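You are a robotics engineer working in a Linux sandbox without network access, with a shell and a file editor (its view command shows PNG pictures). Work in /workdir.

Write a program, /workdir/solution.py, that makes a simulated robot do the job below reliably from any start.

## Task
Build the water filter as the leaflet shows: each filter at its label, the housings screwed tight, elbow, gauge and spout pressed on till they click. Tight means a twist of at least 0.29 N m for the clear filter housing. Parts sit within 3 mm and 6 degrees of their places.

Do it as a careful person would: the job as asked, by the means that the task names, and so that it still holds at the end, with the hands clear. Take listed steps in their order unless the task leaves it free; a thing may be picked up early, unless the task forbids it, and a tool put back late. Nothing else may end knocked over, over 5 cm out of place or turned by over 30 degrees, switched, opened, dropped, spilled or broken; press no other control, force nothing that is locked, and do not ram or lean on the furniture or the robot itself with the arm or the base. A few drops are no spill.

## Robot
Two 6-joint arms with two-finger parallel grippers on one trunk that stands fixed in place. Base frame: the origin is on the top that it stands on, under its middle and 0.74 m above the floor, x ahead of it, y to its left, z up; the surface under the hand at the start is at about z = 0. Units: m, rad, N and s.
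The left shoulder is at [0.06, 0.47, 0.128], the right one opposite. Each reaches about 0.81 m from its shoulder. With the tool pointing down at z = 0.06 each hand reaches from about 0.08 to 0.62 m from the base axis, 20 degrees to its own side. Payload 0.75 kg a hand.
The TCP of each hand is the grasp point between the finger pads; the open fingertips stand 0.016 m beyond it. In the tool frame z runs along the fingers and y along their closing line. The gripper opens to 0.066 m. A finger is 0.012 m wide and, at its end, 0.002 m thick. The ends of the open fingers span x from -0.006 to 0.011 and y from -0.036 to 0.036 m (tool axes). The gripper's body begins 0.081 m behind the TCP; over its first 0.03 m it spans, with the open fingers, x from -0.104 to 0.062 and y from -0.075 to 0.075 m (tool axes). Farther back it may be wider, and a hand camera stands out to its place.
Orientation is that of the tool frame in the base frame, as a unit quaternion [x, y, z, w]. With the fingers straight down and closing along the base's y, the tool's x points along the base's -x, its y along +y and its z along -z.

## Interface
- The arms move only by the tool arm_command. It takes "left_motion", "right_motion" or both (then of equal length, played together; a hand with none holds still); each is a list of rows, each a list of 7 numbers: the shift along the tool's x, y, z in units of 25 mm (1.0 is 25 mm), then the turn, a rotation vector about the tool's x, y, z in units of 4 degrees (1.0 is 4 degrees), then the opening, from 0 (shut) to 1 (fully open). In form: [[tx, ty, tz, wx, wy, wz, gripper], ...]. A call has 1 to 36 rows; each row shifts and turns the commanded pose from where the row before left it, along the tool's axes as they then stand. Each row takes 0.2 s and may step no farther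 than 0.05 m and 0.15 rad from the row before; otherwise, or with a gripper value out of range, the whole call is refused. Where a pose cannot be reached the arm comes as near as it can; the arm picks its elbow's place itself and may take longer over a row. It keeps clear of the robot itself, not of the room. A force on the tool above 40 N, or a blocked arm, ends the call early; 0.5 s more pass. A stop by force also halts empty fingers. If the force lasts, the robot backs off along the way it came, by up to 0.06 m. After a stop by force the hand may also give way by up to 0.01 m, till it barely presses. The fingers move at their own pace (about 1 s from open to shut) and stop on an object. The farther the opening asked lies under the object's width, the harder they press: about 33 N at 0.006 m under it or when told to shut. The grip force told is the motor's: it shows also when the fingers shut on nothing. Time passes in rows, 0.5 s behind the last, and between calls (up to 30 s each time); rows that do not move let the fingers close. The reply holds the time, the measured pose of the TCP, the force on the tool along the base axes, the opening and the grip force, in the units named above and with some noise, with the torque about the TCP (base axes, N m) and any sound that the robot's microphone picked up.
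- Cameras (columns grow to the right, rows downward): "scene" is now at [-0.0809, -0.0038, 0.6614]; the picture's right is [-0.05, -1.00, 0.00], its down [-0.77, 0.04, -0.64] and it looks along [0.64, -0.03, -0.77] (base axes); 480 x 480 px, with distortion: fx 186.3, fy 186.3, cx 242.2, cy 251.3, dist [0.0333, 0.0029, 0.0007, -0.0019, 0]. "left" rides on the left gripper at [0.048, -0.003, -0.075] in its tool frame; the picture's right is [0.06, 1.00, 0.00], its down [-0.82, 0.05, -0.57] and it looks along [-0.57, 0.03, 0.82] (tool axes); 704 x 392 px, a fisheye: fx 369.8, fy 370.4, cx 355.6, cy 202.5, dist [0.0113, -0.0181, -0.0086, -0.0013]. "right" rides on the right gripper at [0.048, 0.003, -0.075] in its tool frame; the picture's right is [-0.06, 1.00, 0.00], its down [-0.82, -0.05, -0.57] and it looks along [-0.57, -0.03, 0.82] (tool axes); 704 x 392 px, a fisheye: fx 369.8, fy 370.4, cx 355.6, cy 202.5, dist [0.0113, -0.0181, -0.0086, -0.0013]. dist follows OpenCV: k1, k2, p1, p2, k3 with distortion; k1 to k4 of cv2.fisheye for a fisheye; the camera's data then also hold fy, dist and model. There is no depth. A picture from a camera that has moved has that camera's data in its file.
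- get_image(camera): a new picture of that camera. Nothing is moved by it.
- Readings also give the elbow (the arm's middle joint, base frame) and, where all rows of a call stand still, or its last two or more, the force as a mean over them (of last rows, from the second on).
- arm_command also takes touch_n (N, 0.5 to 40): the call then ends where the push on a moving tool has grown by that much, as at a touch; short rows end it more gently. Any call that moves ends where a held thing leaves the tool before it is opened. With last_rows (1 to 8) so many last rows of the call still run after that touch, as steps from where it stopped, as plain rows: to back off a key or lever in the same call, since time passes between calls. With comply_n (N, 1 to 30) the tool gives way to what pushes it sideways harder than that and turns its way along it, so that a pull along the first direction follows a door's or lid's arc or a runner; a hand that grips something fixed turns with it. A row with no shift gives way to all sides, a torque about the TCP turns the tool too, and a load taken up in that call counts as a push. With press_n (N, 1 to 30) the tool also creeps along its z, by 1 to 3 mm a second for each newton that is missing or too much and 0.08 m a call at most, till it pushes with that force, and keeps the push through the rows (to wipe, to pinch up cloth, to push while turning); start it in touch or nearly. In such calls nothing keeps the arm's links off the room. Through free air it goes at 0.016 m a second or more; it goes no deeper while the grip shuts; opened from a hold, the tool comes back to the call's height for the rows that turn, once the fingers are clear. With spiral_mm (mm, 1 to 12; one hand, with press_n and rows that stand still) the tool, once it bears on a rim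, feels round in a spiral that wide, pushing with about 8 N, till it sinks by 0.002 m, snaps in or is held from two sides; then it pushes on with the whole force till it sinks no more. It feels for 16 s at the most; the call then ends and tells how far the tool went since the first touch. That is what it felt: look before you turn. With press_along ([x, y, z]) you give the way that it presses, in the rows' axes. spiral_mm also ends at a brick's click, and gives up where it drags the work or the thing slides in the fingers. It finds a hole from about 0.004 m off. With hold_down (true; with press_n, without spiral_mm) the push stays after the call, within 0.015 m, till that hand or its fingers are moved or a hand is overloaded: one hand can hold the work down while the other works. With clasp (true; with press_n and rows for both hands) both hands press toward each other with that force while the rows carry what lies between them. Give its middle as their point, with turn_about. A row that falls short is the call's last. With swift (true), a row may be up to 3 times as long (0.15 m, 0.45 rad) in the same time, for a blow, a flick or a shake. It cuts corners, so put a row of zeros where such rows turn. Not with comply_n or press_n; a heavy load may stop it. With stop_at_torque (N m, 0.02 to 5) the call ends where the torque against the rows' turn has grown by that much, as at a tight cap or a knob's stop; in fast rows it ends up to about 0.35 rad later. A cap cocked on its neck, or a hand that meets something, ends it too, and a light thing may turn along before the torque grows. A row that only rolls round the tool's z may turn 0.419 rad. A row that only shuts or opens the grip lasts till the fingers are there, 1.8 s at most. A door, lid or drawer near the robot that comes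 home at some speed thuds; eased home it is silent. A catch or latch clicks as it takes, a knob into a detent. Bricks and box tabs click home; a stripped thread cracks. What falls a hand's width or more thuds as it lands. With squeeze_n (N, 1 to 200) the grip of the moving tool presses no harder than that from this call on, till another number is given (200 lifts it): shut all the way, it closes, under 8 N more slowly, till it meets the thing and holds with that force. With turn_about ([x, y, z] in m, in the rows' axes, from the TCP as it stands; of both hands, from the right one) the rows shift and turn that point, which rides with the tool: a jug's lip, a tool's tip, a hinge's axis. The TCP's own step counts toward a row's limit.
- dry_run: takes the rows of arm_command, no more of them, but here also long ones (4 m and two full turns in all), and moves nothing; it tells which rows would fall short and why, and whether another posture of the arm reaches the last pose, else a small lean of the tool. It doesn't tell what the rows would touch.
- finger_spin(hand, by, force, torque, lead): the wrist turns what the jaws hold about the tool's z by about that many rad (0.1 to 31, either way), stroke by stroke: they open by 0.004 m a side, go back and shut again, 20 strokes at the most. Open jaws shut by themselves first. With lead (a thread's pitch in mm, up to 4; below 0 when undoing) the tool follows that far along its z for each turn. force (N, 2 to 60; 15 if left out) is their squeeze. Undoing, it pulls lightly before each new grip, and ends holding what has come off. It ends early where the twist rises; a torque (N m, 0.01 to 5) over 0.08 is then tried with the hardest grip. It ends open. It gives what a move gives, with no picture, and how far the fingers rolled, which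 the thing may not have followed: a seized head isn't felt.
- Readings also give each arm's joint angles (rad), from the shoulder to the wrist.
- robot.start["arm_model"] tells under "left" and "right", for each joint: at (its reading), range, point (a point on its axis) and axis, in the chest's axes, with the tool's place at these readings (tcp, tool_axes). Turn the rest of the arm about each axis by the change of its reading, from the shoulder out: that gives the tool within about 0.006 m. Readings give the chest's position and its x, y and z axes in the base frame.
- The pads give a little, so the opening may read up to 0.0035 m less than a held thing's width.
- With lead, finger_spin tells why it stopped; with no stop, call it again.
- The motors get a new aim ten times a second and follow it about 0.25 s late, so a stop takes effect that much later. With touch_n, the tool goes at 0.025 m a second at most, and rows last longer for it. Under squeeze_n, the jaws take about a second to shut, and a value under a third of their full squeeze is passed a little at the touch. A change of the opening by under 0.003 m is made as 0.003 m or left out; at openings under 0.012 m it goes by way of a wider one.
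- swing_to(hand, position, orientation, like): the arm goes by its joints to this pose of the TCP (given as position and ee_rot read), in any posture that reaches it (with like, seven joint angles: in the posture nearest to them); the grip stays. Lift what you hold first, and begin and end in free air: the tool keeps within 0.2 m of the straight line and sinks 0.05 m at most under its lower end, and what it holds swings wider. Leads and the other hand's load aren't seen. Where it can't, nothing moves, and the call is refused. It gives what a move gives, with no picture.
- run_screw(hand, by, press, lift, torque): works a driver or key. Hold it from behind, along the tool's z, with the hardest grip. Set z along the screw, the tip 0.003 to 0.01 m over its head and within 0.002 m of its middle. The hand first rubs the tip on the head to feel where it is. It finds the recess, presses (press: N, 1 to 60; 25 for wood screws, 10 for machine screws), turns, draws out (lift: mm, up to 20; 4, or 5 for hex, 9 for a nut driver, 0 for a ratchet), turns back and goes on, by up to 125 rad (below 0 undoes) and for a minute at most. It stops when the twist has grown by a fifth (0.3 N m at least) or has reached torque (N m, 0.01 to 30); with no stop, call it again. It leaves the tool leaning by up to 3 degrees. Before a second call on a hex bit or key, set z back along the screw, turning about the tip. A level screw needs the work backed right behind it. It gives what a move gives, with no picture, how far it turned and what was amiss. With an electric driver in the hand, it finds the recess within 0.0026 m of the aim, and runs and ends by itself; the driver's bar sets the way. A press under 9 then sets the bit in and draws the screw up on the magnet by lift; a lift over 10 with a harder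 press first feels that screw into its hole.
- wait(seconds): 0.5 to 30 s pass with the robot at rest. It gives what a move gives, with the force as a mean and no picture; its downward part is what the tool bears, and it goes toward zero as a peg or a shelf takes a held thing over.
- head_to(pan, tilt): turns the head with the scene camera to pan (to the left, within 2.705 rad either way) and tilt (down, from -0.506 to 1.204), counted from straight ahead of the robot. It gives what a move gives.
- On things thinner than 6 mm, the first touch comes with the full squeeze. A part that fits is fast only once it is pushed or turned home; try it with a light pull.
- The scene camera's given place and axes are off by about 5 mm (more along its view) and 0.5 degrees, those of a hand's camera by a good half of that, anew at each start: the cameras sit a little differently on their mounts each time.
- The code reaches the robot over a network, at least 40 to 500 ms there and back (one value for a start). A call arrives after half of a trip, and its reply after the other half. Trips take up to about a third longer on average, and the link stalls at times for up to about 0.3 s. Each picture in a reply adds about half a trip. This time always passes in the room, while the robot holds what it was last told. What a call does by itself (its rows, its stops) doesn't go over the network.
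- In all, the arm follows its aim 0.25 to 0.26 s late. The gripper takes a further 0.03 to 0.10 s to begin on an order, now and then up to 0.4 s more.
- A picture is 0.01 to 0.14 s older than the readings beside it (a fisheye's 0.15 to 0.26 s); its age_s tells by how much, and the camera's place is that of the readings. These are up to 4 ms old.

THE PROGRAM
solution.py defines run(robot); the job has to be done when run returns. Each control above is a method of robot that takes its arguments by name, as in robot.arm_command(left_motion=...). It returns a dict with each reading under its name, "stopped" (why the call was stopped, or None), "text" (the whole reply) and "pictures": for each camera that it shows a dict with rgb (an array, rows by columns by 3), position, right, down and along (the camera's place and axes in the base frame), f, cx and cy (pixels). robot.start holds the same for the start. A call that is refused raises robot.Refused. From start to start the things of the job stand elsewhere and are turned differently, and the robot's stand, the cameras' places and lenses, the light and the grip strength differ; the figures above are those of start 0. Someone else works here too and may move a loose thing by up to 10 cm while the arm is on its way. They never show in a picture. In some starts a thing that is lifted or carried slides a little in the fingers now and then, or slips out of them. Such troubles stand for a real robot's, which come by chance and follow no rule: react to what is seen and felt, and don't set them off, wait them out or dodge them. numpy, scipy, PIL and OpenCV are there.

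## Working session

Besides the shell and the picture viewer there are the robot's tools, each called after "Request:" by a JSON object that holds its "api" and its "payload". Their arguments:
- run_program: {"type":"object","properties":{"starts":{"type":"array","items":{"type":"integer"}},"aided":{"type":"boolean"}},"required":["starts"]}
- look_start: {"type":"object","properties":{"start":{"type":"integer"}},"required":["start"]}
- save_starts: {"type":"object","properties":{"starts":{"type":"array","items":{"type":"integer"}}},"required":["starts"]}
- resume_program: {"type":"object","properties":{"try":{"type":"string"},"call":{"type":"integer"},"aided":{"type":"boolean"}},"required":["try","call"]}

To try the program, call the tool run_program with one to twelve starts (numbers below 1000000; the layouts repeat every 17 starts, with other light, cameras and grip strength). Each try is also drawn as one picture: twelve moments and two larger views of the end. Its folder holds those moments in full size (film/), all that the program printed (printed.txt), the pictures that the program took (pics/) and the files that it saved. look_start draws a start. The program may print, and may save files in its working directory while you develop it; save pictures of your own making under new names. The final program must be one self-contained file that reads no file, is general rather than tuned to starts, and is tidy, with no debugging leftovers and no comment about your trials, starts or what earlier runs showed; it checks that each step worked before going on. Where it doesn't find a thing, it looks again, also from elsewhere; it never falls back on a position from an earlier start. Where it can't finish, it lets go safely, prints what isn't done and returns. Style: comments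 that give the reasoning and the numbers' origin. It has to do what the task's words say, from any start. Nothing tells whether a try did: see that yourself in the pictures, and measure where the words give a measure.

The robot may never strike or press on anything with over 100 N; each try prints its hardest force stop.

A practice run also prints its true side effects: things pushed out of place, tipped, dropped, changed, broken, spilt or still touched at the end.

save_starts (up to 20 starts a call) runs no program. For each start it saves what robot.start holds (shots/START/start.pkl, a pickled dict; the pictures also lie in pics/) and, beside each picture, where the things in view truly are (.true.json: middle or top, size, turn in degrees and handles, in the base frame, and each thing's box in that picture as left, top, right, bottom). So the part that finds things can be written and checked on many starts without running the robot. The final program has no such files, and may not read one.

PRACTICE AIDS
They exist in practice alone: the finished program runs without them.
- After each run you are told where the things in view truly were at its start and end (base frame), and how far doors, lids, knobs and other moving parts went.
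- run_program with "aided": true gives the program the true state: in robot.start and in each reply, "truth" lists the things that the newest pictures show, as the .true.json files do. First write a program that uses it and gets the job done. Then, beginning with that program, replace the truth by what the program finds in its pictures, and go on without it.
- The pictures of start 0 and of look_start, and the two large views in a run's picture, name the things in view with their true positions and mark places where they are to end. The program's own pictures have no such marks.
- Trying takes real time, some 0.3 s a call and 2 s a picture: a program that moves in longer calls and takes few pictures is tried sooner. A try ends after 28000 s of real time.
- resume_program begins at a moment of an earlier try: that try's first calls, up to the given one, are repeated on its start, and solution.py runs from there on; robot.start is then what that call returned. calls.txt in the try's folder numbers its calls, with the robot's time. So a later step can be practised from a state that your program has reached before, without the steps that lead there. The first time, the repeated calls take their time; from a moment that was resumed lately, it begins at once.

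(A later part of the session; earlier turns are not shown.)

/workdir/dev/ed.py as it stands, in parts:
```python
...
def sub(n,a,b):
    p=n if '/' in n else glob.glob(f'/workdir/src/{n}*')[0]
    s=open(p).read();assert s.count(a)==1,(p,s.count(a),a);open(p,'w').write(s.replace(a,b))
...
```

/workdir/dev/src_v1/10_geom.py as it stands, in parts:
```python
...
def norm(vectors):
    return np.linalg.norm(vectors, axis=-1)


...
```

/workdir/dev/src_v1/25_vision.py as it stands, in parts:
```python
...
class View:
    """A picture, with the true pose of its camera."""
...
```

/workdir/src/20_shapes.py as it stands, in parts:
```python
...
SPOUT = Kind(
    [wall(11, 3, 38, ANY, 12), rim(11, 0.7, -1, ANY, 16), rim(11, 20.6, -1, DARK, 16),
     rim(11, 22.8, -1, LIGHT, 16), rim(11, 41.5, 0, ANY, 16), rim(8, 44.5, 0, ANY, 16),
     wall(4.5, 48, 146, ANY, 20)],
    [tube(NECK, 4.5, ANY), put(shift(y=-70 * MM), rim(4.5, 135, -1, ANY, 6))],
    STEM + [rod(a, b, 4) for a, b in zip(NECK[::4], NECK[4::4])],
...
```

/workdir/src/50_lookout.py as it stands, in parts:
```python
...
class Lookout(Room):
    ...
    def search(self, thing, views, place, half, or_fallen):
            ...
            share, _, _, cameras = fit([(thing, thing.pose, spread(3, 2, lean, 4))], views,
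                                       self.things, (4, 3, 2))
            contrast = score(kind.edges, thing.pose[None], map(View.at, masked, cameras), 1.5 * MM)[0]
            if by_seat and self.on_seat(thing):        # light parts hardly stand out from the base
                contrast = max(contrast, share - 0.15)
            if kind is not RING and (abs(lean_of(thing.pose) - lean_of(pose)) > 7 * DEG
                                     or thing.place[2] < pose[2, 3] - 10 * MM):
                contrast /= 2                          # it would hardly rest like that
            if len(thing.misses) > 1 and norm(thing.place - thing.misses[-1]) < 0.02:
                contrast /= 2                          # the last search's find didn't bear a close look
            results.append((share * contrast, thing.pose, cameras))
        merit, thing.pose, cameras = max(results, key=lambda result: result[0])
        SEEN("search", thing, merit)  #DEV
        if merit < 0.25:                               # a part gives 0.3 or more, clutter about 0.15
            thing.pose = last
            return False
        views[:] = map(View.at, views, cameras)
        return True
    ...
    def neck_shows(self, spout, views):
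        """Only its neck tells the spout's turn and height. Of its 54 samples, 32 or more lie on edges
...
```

```bash
cd /workdir; cat src/55_hands.py src/60_job.py
```

```text
# ------------------------------------------------------------------ handling

BACK = shift(z=-55 * MM)                               # from a grip to where the hand looks at it
LIFT = 25 * MM                                         # frees a part of its rails, peg or pin
TIPS = (5.5 * MM, 0, TIP)                              # where the fingers' ends press
RELAY = 6                                              # the cost of changing the grip on the way
IN_HAND = spread(2, 2, 2, 3)                           # how a part may have settled in the grip
LET_GO = spread(2, 2, 3.5, 3)                          # and on its seat, where it has some play


def cheapest(costs, what):
    costs = np.array(costs)
    if not np.isfinite(costs.min()):
        raise Trouble(f"no way to {what}")
    return np.unravel_index(costs.argmin(), costs.shape)


class Hands(Lookout):
    """Gripping, carrying, turning and pressing. A grip is (index of Kind.grips, side)."""

    # ---- choosing grips

    def tool_costs(self, arm, tools, gap, solids, rise=0.0):
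        """What it costs to be at these poses, so far above them, and drawn back from them."""
        postures = [arm.joints_for(shift(z=z) @ tools) for z in {0.0, rise}]
        cost = np.max([self.effort(arm, q) for q in postures], 0)
        cost = self.crowd(cost, arm, postures, solids, gap)
        return self.crowd(cost, arm, [arm.joints_near(tools @ BACK)], solids, OPEN)

    def grip_costs(self, arm, thing, pose, rise=0.0, solids=()):
        """By grip and by turn about its axis, for the part at a pose."""
        solids, grips = self.solids(thing) + list(solids), thing.kind.grips.copy()
        if arm.held is thing:
            grips[arm.grip[0]] = inverse(arm.hold @ AROUND[arm.grip[1]])
        return np.array([self.tool_costs(arm, pose @ AROUND @ grip, gap, solids, rise)
                         for grip, gap in zip(grips, thing.kind.gaps)])

    def takeover_costs(self, thing, pose):
        """The same for the free hand, while the other holds the part at a pose in the air."""
        holder = self.holder(thing)
        hand = holder.solids(holder.joints_near(pose @ inverse(holder.hold)))
        return self.grip_costs(self.other(holder), thing, pose, 0.0, hand)

    def relay_spots(self, thing):
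        """Where a part can change hands: on free table, or in the air if it can't stand."""
        if thing.kind is SPOUT:
            return [shift(x, 0, 0.2) for x in (0.25, 0.35)]
        spots = lattice(np.arange(0.1, 0.5, 0.02), span_of(0.16, 0.02), [0.0])
        room = distance(spots + 0.02 * UP, self.solids(thing)[1:], 0.1)
        far = np.max([norm(spots - arm.shoulder * [1, 1, 0]) for arm in self.arms], 0)
        inside = np.any([(np.abs(apply(inverse(tray.pose), spots)) < [0.14, 0.11, 1]).all(1)
                         for tray in self.trays], 0)
        free = (room > 0.04) & ~inside
        return distinct(shift(*spots[free][np.argsort((far - room)[free])].T), 0.07, 3)

    def plan_carry(self, thing, seat, rise):
        """The first leg of a part's cheapest way to its seat: the arm, its grip, where it takes
        the part (None for the seat), and turned by how many steps. Costs are by grip, turn, side."""
        kind, holder = thing.kind, self.holder(thing)
        turned = (np.arange(24)[:, None] + kind.sides) % 24
        awkward = kind.awkward[:, None, None]
        # A fitting that is put on askew has to be turned afterwards, and the elbow is hard to get at.
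        askew = np.abs(wrap(np.arange(24) * AZIMUTH_STEP))[:, None] * 1.5 * (not kind.round)
        askew += (askew > 0) * (8 if kind is ELBOW else 2)
        take, give, ways = {}, {}, []
        for arm in self.arms:
            costs = np.full((len(kind.grips), 24), np.inf)
            if arm is holder:
                costs[arm.grip] = 0
            elif not holder:
                costs = self.grip_costs(arm, thing, thing.pose, LIFT)
            elif kind is SPOUT:
                costs = self.takeover_costs(thing, thing.pose)
            take[arm] = costs[:, turned[:1]] + awkward
            give[arm] = self.grip_costs(arm, thing, seat, rise)[:, turned] + askew
            ways.append((take[arm] + give[arm], arm, None))
        if min(way[0].min() for way in ways) > RELAY + 1.5:
            for spot in self.relay_spots(thing):
                there = {arm: self.grip_costs(arm, thing, spot, LIFT)[:, turned] for arm in self.arms}
                if holder and kind is SPOUT:
                    for steps in np.flatnonzero(np.isfinite(take[holder] + there[holder]).any((0, 2))):
                        costs = self.takeover_costs(thing, spot @ AROUND[steps])
                        there[self.other(holder)][:, steps] = costs[:, kind.sides]
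                for first, second in itertools.product(self.arms, self.arms):
                    if first is not second or kind is not SPOUT:
                        onward = there[second] + awkward + give[second].min(1, keepdims=True)
                        ways.append((take[first] + there[first] + RELAY + onward.min((0, 2))[:, None],
                                     first, spot))
        way, grip, steps, side = cheapest([way[0] for way in ways], f"carry the {thing.name}")
        LOG(" plan", thing.name, ways[way][1].side, "grip", grip, kind.sides[side], "turn", steps, "" if way < 2 else "RELAY %s" % (ways[way][2][:3, 3] / MM), np.array([way[0].min() for way in ways]))  #DEV
        return ways[way][1], (grip, kind.sides[side]), ways[way][2], steps

    def plan_turn(self, thing, angle):
        """The arm and grip for turning a part where it stands, and how far one stroke goes."""
        kind, steps = thing.kind, round(abs(angle) / AZIMUTH_STEP)
        made = np.arange(min(steps, 23) + 1)
        runs = (kind.sides[:, None] + made * (1 if angle > 0 else -1)) % 24
        strokes, ways = np.r_[np.inf if steps else 1, steps / made[1:]], []
        for arm in self.arms:
            costs = self.grip_costs(arm, thing, thing.pose)[:, runs]
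            q = arm.joints_near(thing.pose @ AROUND @ kind.grips[:, None])[:, runs]
            costs[..., 1:][np.abs(np.diff(q, axis=2)).max(-1) > 0.7] = np.inf     # a joint's end
            ways.append(np.maximum.accumulate(costs, 2) + (kind.awkward + 2 * kind.tilted)[:, None, None]
                        + (0.5 if kind.round else 3) * strokes)
        arm, grip, side, made = cheapest(ways, f"turn the {thing.name}")
        stroke = angle if made == steps else np.copysign(made * AZIMUTH_STEP, angle)
        LOG(" plan turn", thing.name, self.arms[arm].side, "grip", grip, kind.sides[side], "stroke %.0f of %.0f" % (stroke / DEG, angle / DEG), np.min(ways, (1, 2, 3)))  #DEV
        return self.arms[arm], (grip, kind.sides[side]), stroke

    # ---- taking hold and letting go

    def watch(self, arm, thing, pose, coming, elsewhere=False):
        """Have a hand look from the side at where a part comes on the base; a housing comes there
        from high up, and the spout's neck must not lie in line with its stem. Gives whether it could."""
        heights = [SOCKET + 4] + {HOUSING: [195], SPOUT: [PLATE + 6]}.get(thing.kind, [])
        marks = np.r_[pose[:2, 3], 0] + lattice([-15, 15], [-15, 15], heights) * MM
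        azimuths = np.arange(0, 360, 5)
        if thing.kind is SPOUT:
            marks = np.vstack([marks, apply(pose, np.array(NECK[::8]) * MM)])
            azimuths = azimuths[np.abs(np.cos(azimuths * DEG - yaw_of(pose))) > 0.5]
        return self.face(arm, marks, {HOUSING: 0.25, SPOUT: 0.27}.get(thing.kind, 0.19), 32, azimuths,
                         subject=thing, coming=coming, elsewhere=elsewhere)

    def examine(self, thing, arm, loose, or_at=()):
        """Inspect a part that is close before a hand. Over the base the other hand's camera helps.
        It adds a view from elsewhere if the part isn't made out, or seems to have moved far;
        for the spout, of which the hand beside it sees little, it always does."""
        other, first, views = self.other(arm), thing.pose, [self.look(arm)]
        helped = self.over_base(thing) and not other.held
        if helped and other.sees(thing, thing.place):
            views.append(self.look(other))
        if thing in self.mounted and not (arm.held or self.link.clicked):
            or_at = self.rests(thing)
        for again in range(3 if helped else 1):
            if (helped and (again or thing.kind is SPOUT)
                    and self.watch(other, thing, first, [arm.q, arm.joints_near(arm.tool @ BACK)], True)):
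                views = [views[0], *views[1:][-1:], self.look(other)]
            found = self.inspect(thing, views, loose, or_at)
            if found and (again or not (helped and arm.held) or norm(thing.place - first[:3, 3]) < 9 * MM):
                if arm.held:
                    arm.hold = inverse(arm.tool) @ thing.pose
                return
            thing.pose = first
        self.astray.add(thing)
        raise Trouble(f"the {thing.name} isn't where it should be")

    def arrive(self, arm, thing, tools, pose=None):
        """Go to the first of the poses that the hand is to take. The other hand keeps clear of
        them all; given the part's pose on the base, it watches there."""
        postures, other = arm.joints_near(np.array(tools)), self.other(arm)
        if pose is not None:
            self.watch(other, thing, pose, postures)
        if other.held is not thing:
            self.make_room(arm, postures)
        self.go(arm, postures[0])
        if pose is not None and not other.sees(thing, pose[:3, 3]):
            self.watch(other, thing, pose, postures)

    def come_to(self, arm, thing, tools):
        """Stop short of the first of these poses, and look at the part."""
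        mounted = thing in self.mounted
        self.arrive(arm, thing, [*tools @ BACK, *tools], thing.pose if mounted else None)
        self.examine(thing, arm, LET_GO if mounted else spread(3, 2, thing.kind.lean, 4))

    def grasp(self, arm, thing, grip, stroke=0.0):
        """Take hold of a part, with room to turn it by stroke."""
        kind, planned, (index, side) = thing.kind, thing.pose, grip
        on_part = AROUND[side] @ kind.grips[index]
        turns = turn("z", np.linspace(0, stroke, int(np.ceil(abs(stroke) / 0.6)) + 1))
        self.come_to(arm, thing, planned @ turns @ on_part)
        surprise = yaw_of(inverse(planned) @ thing.pose)
        if abs(surprise) > 25 * DEG:                   # the hand has room only on the side that was planned
            if kind in (ELBOW, SPOUT):
                raise Trouble(f"the {thing.name} is turned otherwise than it seemed")
            thing.pose = thing.pose @ turn("z", -surprise)
        tool = thing.pose @ on_part
        if kind.gaps[index] < OPEN:
            arm.jaws(kind.gaps[index])
        if kind is HOUSING:                            # the fingers pass its top by 6 mm a side
            arm.creep(tool @ BACK, across=2 * MM, height=5 * MM)
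        arm.line(shift(z=2 * MM) @ tool @ shift(z=-28 * MM))
        arm.line(shift(z=2 * MM) @ tool, 7 * MM)
        if arm.creep(tool) > (6 if kind is RING else 3) * MM:     # by a ring, a finger may meet a rail
            raise Trouble(f"the fingers met something on their way to the {thing.name}")
        gap = arm.jaws(0, squeeze_n=200)
        LOG("  gripped gap %.1f" % (gap / MM), arm.reading("gripper_force"), arm.reading("wrist_force"))  #DEV
        if not kind.fills(gap, grip):
            raise Trouble(f"the fingers didn't close on the {thing.name}")
        giver, thing.misses = self.holder(thing), []
        arm.held, arm.hold, arm.grip = thing, inverse(arm.tool) @ thing.pose, grip
        if giver:
            self.release(giver)
        elif thing not in self.mounted:
            thing.stood = thing.pose
        self.straighten(arm)

    @staticmethod
    def straighten(arm):
        """While the spout leans, it jams on its peg or nipple. Much more than its play is a misreading."""
        thing = arm.held
        if thing.kind is SPOUT and 2 * DEG < lean_of(thing.pose) < 1.5 * DROOP:
            arm.line(shift(z=thing.place[2]) @ on_table(thing.pose) @ inverse(arm.hold), 2 * MM)

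    @staticmethod
    def release(arm):
        """Open only as far as there is room, and draw back to where the camera sees the part."""
        if arm.held:
            gap, arm.held = arm.held.kind.gaps[arm.grip[0]], None
            arm.jaws(gap)
        arm.line(arm.tool @ BACK, 10 * MM)
        arm.jaws(OPEN)

    # ---- carrying

    def inspect_load(self, arm, loose=IN_HAND):
        """A load may have swung between the pads, slid down if there is enough of it, or been gripped
        too deep. Gives by how many steps it seems turned, where that is too much for the hand to undo."""
        thing, pads, hold = arm.held, arm.tool @ shift(*PAD), arm.hold
        swung = pads @ turn("y", span_of(30, 10) * DEG) @ inverse(pads) @ thing.pose
        slides = shift(z=-np.arange(-6 * MM * (thing.kind is ELBOW), min(SLIDE, thing.kind.height) + MM, 6 * MM))
        self.examine(thing, arm, loose, slides[:, None] @ swung)
        steps = round(yaw_of(inverse(hold) @ arm.hold) / AZIMUTH_STEP)
        return steps if abs(steps) > 1 else 0

    def set_down(self, arm, pose):
        """The hand's own picture tells its load's height to a centimetre only, so it feels for the ground."""
        thing = arm.held
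        self.arrive(arm, thing, [shift(z=LIFT) @ pose @ inverse(arm.hold), pose @ inverse(arm.hold)])
        pose = pose @ AROUND[self.inspect_load(arm)]
        arm.line(shift(z=12 * MM) @ pose @ inverse(arm.hold), 4 * MM)
        arm.creep(shift(z=-16 * MM) @ pose @ inverse(arm.hold), across=12 * MM, step=3 * MM)
        self.release(arm)

    def pick_up(self, thing, seat, rise):
        """Get a part into a hand that can put it on its seat, coming from rise above it.
        Gives the arm, and by how many steps the part will be turned there."""
        for _ in range(5):
            arm, grip, relay, steps = self.plan_carry(thing, seat, rise)
            holder = self.holder(thing)
            if arm is not holder:
                self.grasp(arm, thing, grip)
            if not holder:
                arm.line(shift(z=LIFT) @ arm.tool, 7 * MM)
            if relay is None:
                return arm, steps
            if thing.kind is not SPOUT:
                self.set_down(arm, relay @ AROUND[steps])
            elif arm is holder:                        # only now is the hand's own room planned for
                self.arrive(arm, thing, [relay @ AROUND[steps] @ inverse(arm.hold)])
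        raise Trouble(f"the {thing.name} didn't get within reach of its place")

    def deliver(self, thing, stations, depth):
        """Take a part to its spot on the base and let it down to depth. It is lined up by sight at
        each of the stations, heights just over where it has to fit (all in mm). Gives the arm."""
        def seat(height, steps=0):
            return self.seat(thing.home[0], height) @ AROUND[steps % 24]

        def tool(height):
            return seat(height, steps) @ inverse(arm.hold)

        def sink(height, edge):
            short = arm.creep(tool(height), arm.hold[:3, 3], 3 * MM, step=5 * MM) / MM
            return short < max((edge - height) / 2, 3)

        arm, steps = self.pick_up(thing, seat(depth), (stations[0] + 10 - depth) * MM)
        self.arrive(arm, thing, [shift(z=SLIDE) @ tool(stations[0]), tool(depth), tool(depth) @ BACK],
                    seat(stations[0], steps))
        steps += self.inspect_load(arm)
        for station in stations:
            for _ in range(3):
                arm.creep(tool(station), arm.hold[:3, 3], across=0.6 * MM)
                steps += self.inspect_load(arm, IN_HAND / 2)
                miss = thing.place - seat(station)[:3, 3]
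                LOG("  station", station, "miss", miss / MM)  #DEV
                if norm(miss[:2]) < 1 * MM and abs(miss[2]) < 2.5 * MM:
                    break
            below = depth if station == stations[-1] else station - 9
            if below < station and not sink(below, station - 4):
                arm.feel_for_hole()
                if not sink(below, station - 4):
                    raise Trouble(f"the {thing.name} caught on an edge")
        self.mounted.add(thing)
        return arm

    # ---- pressing

    def reach_over(self, thing, point, gap, costs=0):
        """Bring the fingertips, gap apart, to a point over a part (mm on the base).
        costs: by the hand's azimuth on the base. Gives the arm and the tool's pose."""
        touches = (shift(*np.multiply(point, MM)) @ AROUND
                   @ np.array([[pinch((0, 0, 0), 0, tilt, pad=TIPS)] for tilt in TILTS]))
        solids = self.solids(thing, self.base)
        arm, tilt, side = cheapest(
            [self.tool_costs(arm, self.base.pose @ touches, gap, solids, -15 * MM)
             + TILTS[:, None] / 20 + costs for arm in self.arms], f"press on the {thing.name}")
        arm, touch = self.arms[arm], touches[tilt, side]
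        LOG(" reach over", thing.name, arm.side, tilt, side)  #DEV
        self.come_to(arm, thing, (self.base.pose @ touch)[None])
        arm.jaws(gap)
        arm.line(shift(z=3 * MM) @ self.base.pose @ touch, 10 * MM)
        arm.creep(self.base.pose @ touch, TIPS, 0.8 * MM, 2 * MM)
        return arm, self.base.pose @ touch

    def press(self, arm, point):
        """Bear down harder and harder till it clicks, or till the fingers, once they bear, have slid
        by 6 mm. Push fits take 24 N at most, and a reading of 40 N would stop the arm."""
        start = arm.tool
        for force in range(6, 32, 3):
            sunk = (start - arm.tool)[2, 3]
            if force < 18:
                bearing = sunk
            if self.link.clicked or sunk > min(bearing, 8 * MM) + 6 * MM or norm(arm.reading("wrist_force")) > 34:
                break
            arm.play([arm.bearing_down(arm.joints_near(shift(z=-sunk) @ start), point, force)], 2)
            LOG("    press", force, (arm.tool - start)[:3, 3] / MM, arm.reading("wrist_force"))  #DEV
        arm.play([arm.q])

# ------------------------------------------------------------------ the job

LEAD = 3 * MM / (2 * np.pi)                            # of the housings' thread, for each radian
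TIGHT = 0.29                                           # N m, from the task
FRICTION = 0.08                                        # N m: the most that the wrist's own adds to that
TRIES = 10


class Job(Hands):
    """The leaflet's steps. Each goes on from how things stand, so it can be tried again."""

    def askew(self, thing):
        return 0.0 if thing.kind.round else yaw_of(self.on_base(thing))

    def sits(self, thing):
        """A part has to sit within 3 mm and 6 degrees; the pictures tell it to about 0.5 mm."""
        pose = inverse(self.seat(*thing.home)) @ thing.pose
        LOG("  check", thing.name, pose[:3, 3] / MM, "lean %.1f" % (lean_of(pose) / DEG))  #DEV
        return max(norm(pose[:2, 3]), pose[2, 3]) < 2.5 * MM and lean_of(pose) < 5 * DEG

    def let_go(self, arm, thing):
        """Leave a part on its seat, and see how it has come to rest."""
        self.release(arm)
        droop = DROOP * (thing.kind is SPOUT and not self.link.clicked)
        thing.pose = self.seat(*thing.home) @ turn("z", self.askew(thing)) @ turn("x", droop)
        self.examine(thing, arm, LET_GO)
        if not self.on_seat(thing):
            self.mounted.discard(thing)

    def seat_ring(self, ring, spot):
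        """The finger inside the ring can't pass the socket, so the ring is let go just over it."""
        ring.home = spot, PLATE
        for _ in range(7):
            if ring in self.mounted:
                self.let_go(self.push_ring(ring, spot), ring)
            else:
                self.let_go(self.deliver(ring, [PIN + 4, SOCKET + 7], SOCKET + 7), ring)
            if self.sits(ring):
                return
        raise Trouble("the ring doesn't lie flat round its socket")

    def push_ring(self, ring, spot):
        """Help a ring on that sticks, tilted. No finger goes inside it, as it would hang on. Gives the arm."""
        pose = self.on_base(ring)
        middle, downhill = pose[:2, 3] / MM, unit(pose[:2, 2])
        along, across = 5 * np.abs(downhill @ AROUND[:, :2, :2]).T       # costs that turn the jaws so
        if norm(middle - spot) > 3:                    # off its socket's middle: nudge it there
            arm, over = self.reach_over(ring, (*middle, SOCKET + 12), OPEN, along)
            arm.creep(shift(z=(PLATE - SOCKET - 11) * MM) @ over, TIPS, 2 * MM, step=10 * MM)
            arm.jaws(55 * MM)
            arm.creep(shift(*(self.seat(spot, 0) - ring.pose)[:2, 3]) @ arm.tool, TIPS)
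            arm.jaws(OPEN)
            return arm
        if lean_of(pose) > 17.5 * DEG:                 # its high side is over the socket's top: press that
            arm, over = self.reach_over(ring, (*middle - 23 * downhill, SOCKET + 12), 14 * MM, across)
        else:                                          # push it down the socket's wall
            arm, over = self.reach_over(ring, (*spot, SOCKET + 12), 50.5 * MM, along)
            arm.creep(shift(z=-6 * MM) @ over, TIPS, 0.8 * MM, 2 * MM)
        arm.creep(shift(z=(PLATE - SOCKET - 9) * MM) @ over, TIPS, 2 * MM, step=6 * MM, firm=14)
        arm.line(shift(z=20 * MM) @ arm.tool, 7 * MM)
        return arm

    def seat_filter(self, thing, spot):
        thing.home = spot, SOCKET
        if thing not in self.mounted or not self.sits(thing):
            self.mounted.discard(thing)
            self.let_go(self.deliver(thing, [PIN + 4], SOCKET), thing)
        if not self.sits(thing):
            raise Trouble("the filter doesn't sit on its pin")

    def screw_on(self, housing, spot):
        """Three turns clockwise take a housing from the thread's start down to its ring."""
        housing.home = spot, HOME
        if housing not in self.mounted:
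            self.release(self.deliver(housing, [SOCKET + 105, SOCKET + 4], THREAD))
        housing.pose = self.seat(spot, np.clip(self.on_base(housing)[2, 3] / MM, HOME, THREAD))
        arm, grip, stroke = self.plan_turn(housing, -6 * np.pi)
        self.grasp(arm, housing, grip, stroke)
        start, axis = arm.tool, housing.place
        to_go = np.clip(self.on_base(housing)[2, 3] / MM - HOME, 0, THREAD - HOME) * MM / LEAD
        tight = False
        for turned in np.arange(0, to_go + 4 * np.pi, -stroke):
            if turned:
                arm.jaws(OPEN)
                arm.follow(arm.arc(axis, -stroke)[1:])
                arm.creep(shift(z=-LEAD * min(turned, to_go)) @ start, height=3 * MM)
            tight = self.turn_down(arm, axis, stroke, to_go - turned - 1.5)    # 0.7 mm to spare
            LOG("  stroke %.1f of %.1f" % (turned - stroke, to_go), (arm.tool - start)[:3, 3] / MM)  #DEV
            if tight:
                break
        self.let_go(arm, housing)
        if not (self.sits(housing) and tight):
            raise Trouble("the housing isn't down tight on its ring")
        collar = put(shift(*np.r_[spot, HOME] * MM), COLLAR)          # stands in for the hidden socket
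        self.base.kind.edges = np.vstack([self.base.kind.edges, collar])

    @staticmethod
    def turn_down(arm, axis, stroke, free):
        """One stroke; beyond the angle that is surely free it goes by steps, to feel the twist, and by
        finer ones as that grows. (A stop on torque comes late and then turns back.) The squeeze is so
        light that the fingers slip before the thread is harmed. Gives whether it got well over tight."""
        path = arm.arc(axis, stroke)
        angles = np.linspace(0, -stroke, len(path))
        turned, twist, squeeze = 0.0, 0.0, 14
        arm.jaws(0, squeeze_n=squeeze)
        while turned < -stroke and twist < TIGHT + 2 * FRICTION:
            goal = min(max(free, turned + (0.2 if twist < 2 * FRICTION else 0.07)), -stroke)
            ticks = [*angles[(angles > turned) & (angles < goal)], goal]
            piece = np.transpose([np.interp(ticks, angles, joint) for joint in path.T])
            arm.play([arm.bearing_down(q, axis, 5) for q in piece], 2, squeeze_n=squeeze)
            turned, twist = goal, arm.twist()
            LOG("    twist %.2f" % twist, len(piece), squeeze, arm.reading("wrist_force"), arm.reading("moment") * 100, arm.reading("gripper_force"))  #DEV
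            squeeze = min(squeeze + 4 * bool(twist > 2 * FRICTION), 26)
        arm.play([arm.q])
        return twist >= TIGHT + 2 * FRICTION

    def press_on(self, fitting, spot):
        """A fitting turns on its nipple until it has clicked, and not after. So it is pressed in
        the grip that has turned it right; if that slips, the shut fingers press on its top."""
        fitting.home = spot, PLATE
        for _ in range(8):
            arm = self.take_and_turn(fitting)
            if abs(self.askew(fitting)) < 3 * DEG:
                self.press(arm, fitting.place)
            self.let_go(arm, fitting)
            if not self.link.clicked and fitting.kind is not SPOUT and abs(self.askew(fitting)) < 3.5 * DEG:
                arm, _ = self.reach_over(fitting, (*spot, PLATE + fitting.kind.height / MM + 4), 0)
                self.press(arm, fitting.place)
                self.let_go(arm, fitting)
            if self.link.clicked and abs(self.askew(fitting)) < 4.5 * DEG:
                return
        raise Trouble(f"the {fitting.name} didn't click on straight")

    def take_and_turn(self, fitting):
        """Put a fitting on its nipple or take hold of it there, and turn it as nearly right as
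        this grip allows. One that has clicked on askew is pulled off first. Gives the arm."""
        if fitting in self.mounted:
            arm, grip, stroke = self.plan_turn(fitting, -self.askew(fitting))
            self.grasp(arm, fitting, grip, stroke)
            if self.link.clicked and abs(self.askew(fitting)) > 4.5 * DEG:
                arm.line(shift(z=1.4 * LIFT) @ arm.tool, 4 * MM)
                if self.link.clicked:
                    raise Trouble(f"the {fitting.name} doesn't come off")
                self.mounted.discard(fitting)
        if fitting not in self.mounted:
            arm, stroke = self.deliver(fitting, [NIPPLE + 4], PLATE + 2), 0
        for _ in range(4):
            if self.link.clicked:
                break
            if abs(stroke) > 1.5 * DEG:
                arm.follow(arm.arc(fitting.place, stroke)[1:], 2)
            self.examine(fitting, arm, IN_HAND)
            self.straighten(arm)
            stroke = -self.askew(fitting)
            if not 1.5 * DEG < abs(stroke) < 10 * DEG:
                break
        return arm

    def recover(self):
        """After a trouble: keep what is carried, let go of the rest, and find what is astray."""
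        for arm in self.arms:
            thing = arm.held
            loose = thing and thing not in self.mounted
            if loose and thing.kind.fills(arm.reading("finger_gap"), arm.grip):
                self.astray.discard(thing)
                arm.line(shift(z=LIFT) @ arm.tool, 7 * MM)
            elif thing or arm.gap < OPEN:
                if loose:
                    self.astray.add(thing)
                arm.jaws(min(arm.reading("finger_gap") + 10 * MM, OPEN))
                self.release(arm)
        while self.astray:
            self.find_again(self.astray.pop())

    def steps(self):
        yield "find base, trays and leaflet", self.overview, ()
        yield "calibrate the arms", self.calibrate, ()
        yield "find the parts", self.survey, ()
        for name, step, things in (("ring", self.seat_ring, self.rings),
                                   ("filter", self.seat_filter, self.filters),
                                   ("housing", self.screw_on, self.housings)):
            for number, (thing, spot) in enumerate(zip(things, SOCKETS), 1):
                yield f"{name} {number}", step, (thing, spot)
        for fitting, spot in zip(self.fittings, NIPPLES):
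            yield fitting.name, self.press_on, (fitting, spot)

    def attempt(self, name, step, arguments):
        self.link.clicked = False
        for arm in self.arms:
            arm.shunned = []
        for _ in range(TRIES):
            LOG("STEP", name, _)  #DEV
            try:
                self.recover()
                step(*arguments)
                return True
            except (Trouble, ValueError, cv2.error) as trouble:     # a fit on an empty view breaks down
                print(f"{name}: {trouble}")
                LOG(traceback.format_exc() * (not isinstance(trouble, Trouble)))  #DEV
                LOG("TROUBLE", trouble)  #DEV
                for arm in self.arms:
                    arm.shunned.append(arm.goal)
        return False

    def withdraw(self):
        """Put back what is still held, and take the hands clear."""
        for arm in sorted(self.arms, key=lambda arm: not arm.held):
            try:
                if arm.held and arm.held not in self.mounted:
                    self.set_down(arm, arm.held.stood)
                elif arm.gap < OPEN:
                    self.release(arm)
                self.park(arm)
            except Trouble as trouble:
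                print(f"withdrawing: {trouble}")


def run(robot):
    job = Job(robot)
    steps = job.steps()
    for step in steps:
        if not job.attempt(*step):
            print("Not done:", ", ".join(name for name, _, _ in (step, *steps)))
            break
    else:
        print("The water filter is built.")
    job.withdraw()
```

```bash
cd /workdir; cat dev/mall.sh dev/t_fall.py build.sh; cat /tmp/w2.py; cat dev/w1.py
```

```text
#!/bin/bash
export OMP_NUM_THREADS=1 OPENBLAS_NUM_THREADS=1 TAIL=${TAIL:-/workdir/dev/t_all.py}
cd /workdir; printf '%s\n' "$@" | xargs -P2 -I{} sh -c 'python3 dev/m.py {} 2>&1 | uniq -c | sed "s,np.float64,," | cut -c7-140 > /tmp/m/r{}.txt'; for s in "$@"; do cat /tmp/m/r$s.txt; done
def topple(job,thing,spot):
    thing.home=spot,PLATE
    K=thing.kind;thing.kind=FILTER;spots=job.relay_spots(thing);thing.kind=K
    arm=job.arms[int(thing.place[1]<0)];goal=shift(0.2+0.1*(K is GAUGE),np.sign(thing.place[1])*0.16)
    cand=lattice(np.arange(0.15,0.5,0.02),np.sign(thing.place[1])*np.arange(0.0,0.3,0.02),[0.02]);room=distance(cand,job.solids(thing)[1:]+[box((-140,140),(-110,110),(0,30),t.pose) for t in job.trays],0.2)
    goal=shift(*cand[room.argmax(),:2])
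    c=job.grip_costs(arm,thing,thing.pose,LIFT)[:,K.sides]+K.awkward[:,None];g,s=cheapest(c,'x');job.grasp(arm,thing,(g,K.sides[s]));thing.stood=thing.pose;arm.line(shift(z=LIFT)@arm.tool,7*MM)
    P=(shift(z=0.035)@goal@AROUND[:,None]@turn('y',55*DEG)@AROUND).reshape(-1,4,4)@inverse(arm.hold)
    job.arrive(arm,thing,[P[job.tool_costs(arm,P,OPEN,job.solids()).argmin()]]);arm.held=None;arm.jaws(OPEN);arm.line(arm.tool@BACK,10*MM,5);job.astray.add(thing);SEEN('toppled',thing)
def run(robot):
    job=Job(DEVROBOT(robot));fails=0
    try:
        for k,step in enumerate(job.steps()):
            if k>2 and not step[0].startswith(PARTS): continue
            if k>5:
                try: topple(job,*step[2])
                except Trouble as t: LOG('no topple',t)
            if not job.attempt(*step):
                LOG('FAILED',step[0]);fails+=1
                if k<3: break
                job.astray.clear();job.withdraw()
                if any(a.held for a in job.arms): break
            if k==1: LOG([a.errors*1000 for a in job.arms])
        job.withdraw();LOG('END',fails)
    except Exception: LOG(traceback.format_exc())
    finally: DEVSAVE()
TRIES=2
PARTS=('ring 1','filter 1','housing 1','elbow','gauge','spout')
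#!/bin/bash
# build.sh dev [tail.py] | final
cd /workdir
if [ "$1" = final ]; then cat src/*.py | grep -v '#DEV' > ${2:-solution.py}
else cat src/*.py dev/devlib.py $2 > ${3:-solution.py}; fi
import sys
src=open('/workdir/dev/w1.py').read().replace("exec(''.join(open(f).read()","exec(''.join(open(f).read().replace('            results.append((share','            if share*contrast>0.17: print(\"      cand\",thing.place/MM,thing.pose[:3,2]*10,\"share %.2f contrast %.2f\"%(share,contrast))\\n            results.append((share')").split("if __name__")[0]
exec(src)
rng=np.random.default_rng(1)
for run,k,TR,ns in ((('024_start35',0,(.18,-.078),(331,368,374,380,386)),('024_start35',1,(.11,-.21),(368,374,380,386)),('024_start37',0,(.14,-.11),(299,305,311,317))),
    (('024_start35',2,(.12,-.24),(409,417,425,433)),('024_start37',2,(.35,.19),(339,346,352,358))))[int(sys.argv[1])]:
  j,view,world,P,txt=load(run)
  for n in ns:
    i=P.index(n);V=[view(m) for m in P[i-2:i+1] if n-m<5];world(n);t=j.fittings[k];place=np.r_[TR+rng.normal(size=2)*0.02,0];t.misses=[place];print(run,n,len(V));t0=time.time();j.search(t,V,place,0.14,True);print('      %.0f s'%(time.time()-t0))
# offline searches on recorded view triples
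import sys,glob,pickle,re,json,time,os
from PIL import Image
os.makedirs('/tmp/w',exist_ok=True);os.chdir('/tmp/w')
exec(''.join(open(f).read() for f in sorted(glob.glob('/workdir/src/*.py'))+['/workdir/dev/devlib.py']))
LOG=print
def load(run):
    d=f'/workdir/runs/{run}';C=pickle.load(open(d+'/calls.pkl','rb'))
    F=sorted((f for f in glob.glob(d+'/pics/*.png') if not f.split('/')[-1].startswith('000')),key=lambda f:int(f.split('/')[-1].split('_')[0]));P=[i for i,c in enumerate(C) if c[0]=='get_image']
    class R:
        start=C[0][2]
        class Refused(Exception): pass
    j=Job(R);txt=open(d+'/out.txt').read();m=re.search(r'\[array\((\[.*?\])\), array\((\[.*?\])\)\]',txt,re.S)
    for a,e in zip(j.arms,m.groups()): a.errors=np.array(eval(e))/1000
    def view(n):
        for c in C[:n]:
            if not isinstance(c[2],str): j.link.state.update(c[2])
        r=copy.deepcopy(C[n][2]);cam=C[n][1]['camera'];r['pictures'][cam]['rgb']=np.array(Image.open(F[P.index(n)]))[...,:3];R.get_image=lambda **k:r;_LAST.update(r)
        return j.look(j.arms[cam=='right'])
    def world(n):
        seen={}
        for c in C[:n+1]:
            if not isinstance(c[2],str):
                g={}
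                for t in c[2].get('truth',[]): g.setdefault(t['name'],[]).append(t)
                for k,v in g.items():
                    if len(v)>=len(seen.get(k,[])): seen[k]=v
        T=[t for t in map(truth_thing,sum(seen.values(),[])) if t]
        for t in j.things:
            u=next((u for u in T if u.kind is t.kind),None)
            if u: T.remove(u);t.pose=u.pose
        for f,s in zip(j.fittings,NIPPLES): f.home=s,PLATE
        j.unseen=[]
    return j,view,world,P,txt
if __name__=='__main__':
  for run in sys.argv[1:]:
    j,view,world,P,txt=load(run)
    for m in re.finditer(r'\[(\d+) \d+s\] search (elbow|gauge|spout) .*',txt):
        n=int(m[1])
        if n<60: continue
        k=P.index(n);V=[view(i) for i in P[k-2:k+1] if n-i<5];world(n);t=j.fittings[['elbow','gauge','spout'].index(m[2])];c=V[0].pose;place=c[:3,3]-c[:3,2]*c[2,3]/c[2,2]
        place=np.mean([v.pose[:3,3]-v.pose[:3,2]*v.pose[2,3]/v.pose[2,2] for v in V],0)
        t.misses=[place];print(run,'OLD',m[0][:110],'| off',(t.place-place)/MM);t0=time.time();j.search(t,V,place,0.18,True);print('     %.0fs'%(time.time()-t0))
```

```bash
cd /workdir; export OMP_NUM_THREADS=1 OPENBLAS_NUM_THREADS=1; cat dev/ed.py; python3 - <<'E'
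exec(open('dev/ed.py').read())
sub('50','''            if len(thing.misses) > 1 and norm(thing.place - thing.misses[-1]) < 0.02:
''','''            if kind is SPOUT and not (standing or self.neck_shows(thing, map(View.at, views, cameras))):
                contrast /= 2                          # lying, its stem looks like any straight edge
            if len(thing.misses) > 1 and norm(thing.place - thing.misses[-1]) < 0.02:
''')
E
time python3 /tmp/w2.py 1 2>&1 | cut -c1-170 | grep -v '^ *[0-9]* s$' | tail -90
```

```text
import glob
def sub(n,a,b):
    p=n if '/' in n else glob.glob(f'/workdir/src/{n}*')[0]
    s=open(p).read();assert s.count(a)==1,(p,s.count(a),a);open(p,'w').write(s.replace(a,b))
def between(n,a,b,new):
    p=n if '/' in n else glob.glob(f'/workdir/src/{n}*')[0]
    s=open(p).read();i=s.index(a);j=s.index(b,i) if b else len(s);open(p,'w').write(s[:i]+new+s[j:])
search spout 0.38 at [ 257.5 -249.3   -0.4] lean 3.1 yaw -2.3 ERR [160.4 132.9 -44.2] 142.7 tilt 92
024_start35 417 2
      cand [ 257.5 -283.5   -5.3] [ 0.3  0.9 10. ] share 0.49 contrast 0.45
    neck 76
      cand [ 123.1 -239.4   12.2] [-9.4 -3.5 -0.3] share 0.58 contrast 0.49
    neck 29
    neck 78
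      cand [ 121.7 -239.3    9.5] [-9.4 -3.4 -0.4] share 0.62 contrast 0.53
    neck 33
    neck 57
    neck 36
    neck 33
search spout 0.33 at [ 121.7 -239.3    9.5] lean 92.1 yaw 139.5 ERR [ 24.6 142.9 -34.4] -75.5 tilt 92
024_start35 425 2
    neck 44
      cand [ 121.5 -238.5   10.3] [-9.3 -3.5 -0.2] share 0.52 contrast 0.43
    neck 42
      cand [ 120.5 -238.8    8.5] [-9.3 -3.6 -0.1] share 0.54 contrast 0.45
    neck 27
    neck 34
    neck 7
    neck 23
    neck 11
search spout 0.24 at [ 120.5 -238.8    8.5] lean 90.6 yaw -115.7 ERR [ 23.4 143.5 -35.3] 29.3 tilt 92
024_start35 433 2
    neck 81
      cand [ 122.3 -239.4   11.6] [-9.4 -3.4 -0.6] share 0.60 contrast 0.52
    neck 9
    neck 76
      cand [ 121.9 -239.3   10.5] [-9.4 -3.4 -0.5] share 0.59 contrast 0.53
    neck 13
    neck 0
    neck 23
    neck 56
search spout 0.31 at [ 122.3 -239.4   11.6] lean 93.3 yaw 134.7 ERR [ 25.2 142.8 -32.2] -80.3 tilt 92
024_start37 339 3
    neck 59
      cand [273.9 351.2  14.3] [-2.5 -9.7 -0.3] share 0.50 contrast 0.39
    neck 20
    neck 57
      cand [253.2 362.   11. ] [-1.1 -9.9 -0.2] share 0.55 contrast 0.39
    neck 52
      cand [299.5 335.5  14. ] [-4.4 -9.  -0.4] share 0.47 contrast 0.37
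    neck 49
      cand [282.6 346.6  12.1] [-3.2 -9.5 -0.2] share 0.48 contrast 0.39
    neck 30
    neck 22
search spout 0.21 at [253.2 362.   11. ] lean 91.4 yaw 26.2 ERR [ 13.3 191.1 -32.8] 84.2 tilt 92
024_start37 346 2
    neck 32
      cand [457.1 409.   13.4] [ -0.5 -10.   -0.3] share 0.74 contrast 0.50
    neck 22
      cand [475.8 413.5   9.3] [ -0.4 -10.   -0.3] share 0.72 contrast 0.25
    neck 24
      cand [431.7 406.7  15.3] [ 1.4 -9.9 -0.6] share 0.70 contrast 0.26
    neck 27
      cand [459.1  89.1  15.1] [-0.5 10.  -0.4] share 0.73 contrast 0.47
    neck 25
      cand [507.5 112.3  12.8] [-3.3  9.4 -0.4] share 0.70 contrast 0.25
    neck 28
      cand [386.3 405.5  11. ] [ -0.5 -10.    0.1] share 0.65 contrast 0.40
    neck 26
      cand [414.7 409.5  16.8] [ 2.2 -9.7 -0.6] share 0.71 contrast 0.50
search spout 0.37 at [457.1 409.   13.4] lean 91.7 yaw 134.9 ERR [217.2 238.1 -30.4] -167.1 tilt 92
024_start37 352 3
    neck 47
      cand [523.1 143.8  11.1] [-5.9  8.1 -0.3] share 0.66 contrast 0.49
    neck 50
      cand [517.9 138.5  14.5] [-5.5  8.3 -0.5] share 0.67 contrast 0.48
    neck 52
      cand [478.1 108.3  13.3] [-2.6  9.7 -0.4] share 0.67 contrast 0.53
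    neck 47
      cand [532.8 156.4  11. ] [-6.7  7.4 -0.3] share 0.74 contrast 0.47
    neck 20
    neck 51
      cand [501.1 121.7  15.8] [-4.3  9.  -0.5] share 0.61 contrast 0.51
    neck 18
search spout 0.35 at [478.1 108.3  13.3] lean 92.4 yaw 46.4 ERR [238.1 -62.7 -30.5] 104.4 tilt 92
024_start37 358 3
    neck 54
      cand [266.  356.9  13.7] [-2.  -9.8  0.1] share 0.49 contrast 0.38
    neck 32
    neck 29
    neck 55
      cand [253.9 361.4  11.9] [-1.1 -9.9  0.3] share 0.56 contrast 0.39
    neck 55
      cand [243.4 365.1  13.2] [ -0.4 -10.    0.2] share 0.52 contrast 0.38
    neck 0
    neck 29
search spout 0.22 at [253.9 361.4  11.9] lean 88.4 yaw -26.1 ERR [ 14.  190.4 -31.9] 31.9 tilt 92
real	0m20.299s
user	0m20.266s
sys	0m0.152s
```

```bash
cd /workdir; export OMP_NUM_THREADS=1 OPENBLAS_NUM_THREADS=1; python3 - <<'E'
exec(open('dev/ed.py').read())
sub('50','''            if kind is SPOUT and not (standing or self.neck_shows(thing, map(View.at, views, cameras))):
''','''            if kind is SPOUT and not standing and sum(
                    self.neck_shows(thing, [view]) for view in map(View.at, views, cameras)) < 2:
''')
E
time python3 /tmp/w2.py 1 2>&1 | cut -c1-170 | grep -v '^ *[0-9]* s$' | awk '/neck/{printf "%s ",$2; next}{print}' | tail -90
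```

```text
024_start35 409 2
      cand [ 257.  -289.7   -1.5] [ 0.4  0.8 10. ] share 0.61 contrast 0.39
      cand [ 257.5 -249.3   -0.4] [ 0.5 -0.2 10. ] share 0.76 contrast 0.49
      cand [ 258.8 -277.5   -2. ] [ 0.4  0.9 10. ] share 0.84 contrast 0.27
43 36       cand [ 122.3 -239.5   10.3] [-9.4 -3.4 -0.3] share 0.66 contrast 0.53
2 1 0 0 4 5 16 14 21 24 26 29 search spout 0.38 at [ 257.5 -249.3   -0.4] lean 3.1 yaw -2.3 ERR [160.4 132.9 -44.2] 142.7 tilt 92
024_start35 417 2
      cand [ 257.5 -283.5   -5.3] [ 0.3  0.9 10. ] share 0.49 contrast 0.45
36 40       cand [ 123.1 -239.4   12.2] [-9.4 -3.5 -0.3] share 0.58 contrast 0.49
14 15 38 40       cand [ 121.7 -239.3    9.5] [-9.4 -3.4 -0.4] share 0.62 contrast 0.53
15 18 30 27 19 17 15 18 search spout 0.33 at [ 121.7 -239.3    9.5] lean 92.1 yaw 139.5 ERR [ 24.6 142.9 -34.4] -75.5 tilt 92
024_start35 425 2
10 34 9 33 0 27 18 16 7 0 0 23 0 11 search spout 0.13 at [ 128.5 -233.2    1.8] lean 5.3 yaw 171.5 ERR [ 31.4 149.1 -42. ] -43.5 tilt 92
024_start35 433 2
38 43       cand [ 122.3 -239.4   11.6] [-9.4 -3.4 -0.6] share 0.60 contrast 0.52
5 4 36 40       cand [ 121.9 -239.3   10.5] [-9.4 -3.4 -0.5] share 0.59 contrast 0.53
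6 7 0 0 11 12 30 26 search spout 0.31 at [ 122.3 -239.4   11.6] lean 93.3 yaw 134.7 ERR [ 25.2 142.8 -32.2] -80.3 tilt 92
024_start37 339 3
30 0 29       cand [273.9 351.2  14.3] [-2.5 -9.7 -0.3] share 0.50 contrast 0.39
14 0 6 36 0 21 30 0 22 32 0 17 13 0 17 9 0 13 search spout 0.20 at [273.9 351.2  14.3] lean 92.0 yaw 106.4 ERR [ 33.9 180.2 -29.5] 164.4 tilt 92
024_start37 346 2
32 0       cand [457.1 409.   13.4] [ -0.5 -10.   -0.3] share 0.74 contrast 0.25
22 0       cand [475.8 413.5   9.3] [ -0.4 -10.   -0.3] share 0.72 contrast 0.25
24 0       cand [431.7 406.7  15.3] [ 1.4 -9.9 -0.6] share 0.70 contrast 0.26
27 0       cand [459.1  89.1  15.1] [-0.5 10.  -0.4] share 0.73 contrast 0.23
25 0       cand [507.5 112.3  12.8] [-3.3  9.4 -0.4] share 0.70 contrast 0.25
28 0 26 0       cand [414.7 409.5  16.8] [ 2.2 -9.7 -0.6] share 0.71 contrast 0.25
search spout 0.19 at [457.1 409.   13.4] lean 91.7 yaw 134.9 ERR [217.2 238.1 -30.4] -167.1 tilt 92
024_start37 352 3
20 0 27 20 0 30 25 0 27       cand [478.1 108.3  13.3] [-2.6  9.7 -0.4] share 0.67 contrast 0.26
21 0 26       cand [532.8 156.4  11. ] [-6.7  7.4 -0.3] share 0.74 contrast 0.24
20 0 0 23 0 28 16 0 2 search spout 0.18 at [478.1 108.3  13.3] lean 92.4 yaw 46.4 ERR [238.1 -62.7 -30.5] 104.4 tilt 92
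024_start37 358 3
25 0 29 14 0 18 12 0 17 26 0 29       cand [253.9 361.4  11.9] [-1.1 -9.9  0.3] share 0.56 contrast 0.39
22 0 33 0 0 0 16 0 13 search spout 0.22 at [253.9 361.4  11.9] lean 88.4 yaw -26.1 ERR [ 14.  190.4 -31.9] 31.9 tilt 92
real	0m21.421s
user	0m21.389s
sys	0m0.143s
```

```bash
cd /workdir; dev/mall.sh 16 0 6 11 13 2; cat dev/m.py | head -120
```

```text
1 16 OK sim 1093s cpu 42s calls 664 pics 163 real 60s ((0.0023), 'base')
1 0 OK sim 1093s cpu 38s calls 649 pics 156 real 56s ((0.0026), 'base')
1 6 OK sim 1236s cpu 57s calls 777 pics 203 real 79s ((0.0021), 'base')
1 11 OK sim 1042s cpu 38s calls 631 pics 147 real 56s ((0.0022), 'base')
1 13 OK sim 1039s cpu 39s calls 614 pics 149 real 57s ((0.0015), 'base')
1 2 OK sim 1105s cpu 43s calls 662 pics 168 real 63s ((0.0034), 'base')
import sys,os,glob,ast
tail=os.environ.get('TAIL');src=''.join(open(f).read() for f in sorted(glob.glob('/workdir/src/*.py'))+['/workdir/dev/devlib.py']+([tail] if tail else [])+['/workdir/dev/mock.py'])
for st in map(int,sys.argv[1:]):
    os.makedirs(f'/tmp/m/{st}',exist_ok=True);os.chdir(f'/tmp/m/{st}');open('all.py','w').write(src)
    g={};exec(compile(src,f'/tmp/m/{st}/all.py','exec'),g);m=g['Mock'](st,ast.literal_eval(os.environ.get('EV','[]')));t0=g['_time'].time()
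    g['run'](m);print(st,m.verdict(),'sim %.0fs cpu %.0fs calls %d pics %d real %.0fs'%(m.t,m.own,len(g['_CALLS']),m.npic,g['_time'].time()-t0),m.worst,flush=True)
    from PIL import Image;Image.fromarray(m.last).save('last.png')
```

```bash
cd /workdir; ls -t dev | head -40; grep -l plan_carry dev/*.py /tmp/*.py 2>/dev/null; cat dev/devlib.py | cut -c1-220
```

```text
w1.py
src_v1
sheet2.py
final_v1.py
undef.py
t_lost.py
c1.py
s2.py
t_fall.py
u2.py
u1.py
i9.py
k4.py
k3.py
k2.py
k1.py
i8.py
pre3.py
replay.py
i7.py
r1.py
t_part.py
i6.py
i2.py
i1.py
g2.py
g1.py
mkres.py
j3.py
mock.py
i4.py
i5.py
devlib.py
h2.py
i3.py
pre2.py
h1.py
j2.py
j1.py
v1.py
dev/final_v1.py
/tmp/e40.py
/tmp/final.py
import pickle, time as _time, traceback
np.set_printoptions(precision=1, suppress=True, linewidth=200)
_OUT=[None]; _CALLS=[]; _LAST={}; _ALL={}
def LOG(*a):
    if _OUT[0] is None: _OUT[0]=open('out.txt','w')
    print('[%d %.0fs]'%(len(_CALLS)-1,_LAST.get('time',0)),*a,file=_OUT[0],flush=True)
_STD=('time','left_','right_','chest','head pan','left joints allow','right joints allow','taken','stops so far')
def truth_thing(t):
    KINDS={'base':BASE,'ring':RING,'sediment':FILTER,'carbon':FILTER,'resin':FILTER,'housing':HOUSING,'elbow':ELBOW,'gauge':GAUGE,'spout':SPOUT,'leaflet':LEAFLET,'grey tray':LEFT_TRAY}
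    n=[k for k in KINDS if k in t['name']]
    if not n: return None
    n=n[0];K=KINDS[n]
    if 'pose' in t: T=Thing(n,K if n!='grey tray' or t['pose'][1,3]>0 else RIGHT_TRAY,t['pose']);T.tilt=0;return T
    R=turn('z',t['yaw']*DEG);h=t['size'][2]
    off={'base':(0,0.012),'elbow':(0.008,0),'spout':(0,0.0325)}.get(n,(0,0))
    if n=='spout': R=R@turn('x',t['tilt']*DEG)
    if n in('leaflet','grey tray'): R=R@turn('z',np.pi/2)
    if n=='grey tray' and t['size'][0]<0.21: K=RIGHT_TRAY
    T=Thing(n,K,shift(*t['centre'])@R@shift(*off,-h/2));T.tilt=t['tilt'];return T
def SEEN(msg,thing,share=None,base=None):
    ts=[t for t in map(truth_thing,_LAST.get('truth',[])) if t and t.kind is thing.kind]
    if msg=='calibrated' and ts: _ALL['gauge']=thing.pose@inverse(ts[0].pose)
    G=_ALL.get('gauge',np.eye(4));tb=[t for t in map(truth_thing,_LAST.get('truth',[])) if t and t.kind is BASE]
    if base and distance(np.r_[thing.place[:2],PLATE*MM],base.solids())<5*MM:
        thing=Thing(thing.name,thing.kind,inverse(base.pose)@thing.pose);msg+=' onbase'
        if tb: G=inverse(tb[0].pose)
    for t in ts: t.pose=G@t.pose
    o='%s %s %s'%(msg,thing.name,'' if share is None else '%.2f'%share)
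    if thing.pose is not None:
        o+=' at %s lean %.1f'%(thing.place/MM,lean_of(thing.pose)/DEG)+('' if thing.kind.round else ' yaw %.1f'%(yaw_of(thing.pose)/DEG))
        if ts:
            t=min(ts,key=lambda t:norm(t.place-thing.place))
            o+=' ERR %s'%((thing.place-t.place)/MM)+('' if thing.kind.round else ' %.1f'%(wrap(yaw_of(thing.pose)-yaw_of(t.pose))/DEG))+(' tilt %s'%t.tilt if t.tilt else '')+(' '+t.name if t.kind is FILTER else '')
    LOG(o)
def _light(reply):
    r=dict(reply)
    if r.get('pictures'): r['pictures']={c:{k:v for k,v in p.items() if k!='rgb'} for c,p in r['pictures'].items()}
    return r
class DEVROBOT:
    def __init__(s,robot):
        s.robot=robot;s.start=robot.start;s.Refused=robot.Refused;_CALLS.append(('start',{},_light(robot.start),_time.time()));_LAST.update(_light(robot.start))
    def __getattr__(s,name):
        def f(**args):
            try: reply=getattr(s.robot,name)(**args)
            except s.Refused as e:
                _CALLS.append((name,args,str(e),_time.time()));raise
            _CALLS.append((name,args,_light(reply),_time.time()));_LAST.update(_light(reply))
            extra=[l for l in reply['text'].split('\n') if l and not l.startswith(_STD)]
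            if extra or reply['stopped']: LOG('  >>',name,{k:v for k,v in args.items() if 'motion' not in k},extra,reply['stopped'] if not extra else '')
            if len(_CALLS)%50==0: DEVSAVE()
            return reply
        return f
def DEVSAVE():
    pickle.dump(_CALLS,open('calls.pkl','wb'))

_STATES={}
def DEVSTATE(job,name):
    T=job.things
    _STATES[name]=dict(call=len(_CALLS)-1,poses=[t.pose for t in T],mounted=[T.index(t) for t in job.mounted],filters=[T.index(t) for t in job.filters],arms=[(a.errors,a.slack,a.gap) for a in job.arms],labels=job.labels)
    pickle.dump(_STATES,open('states.pkl','wb'))
```

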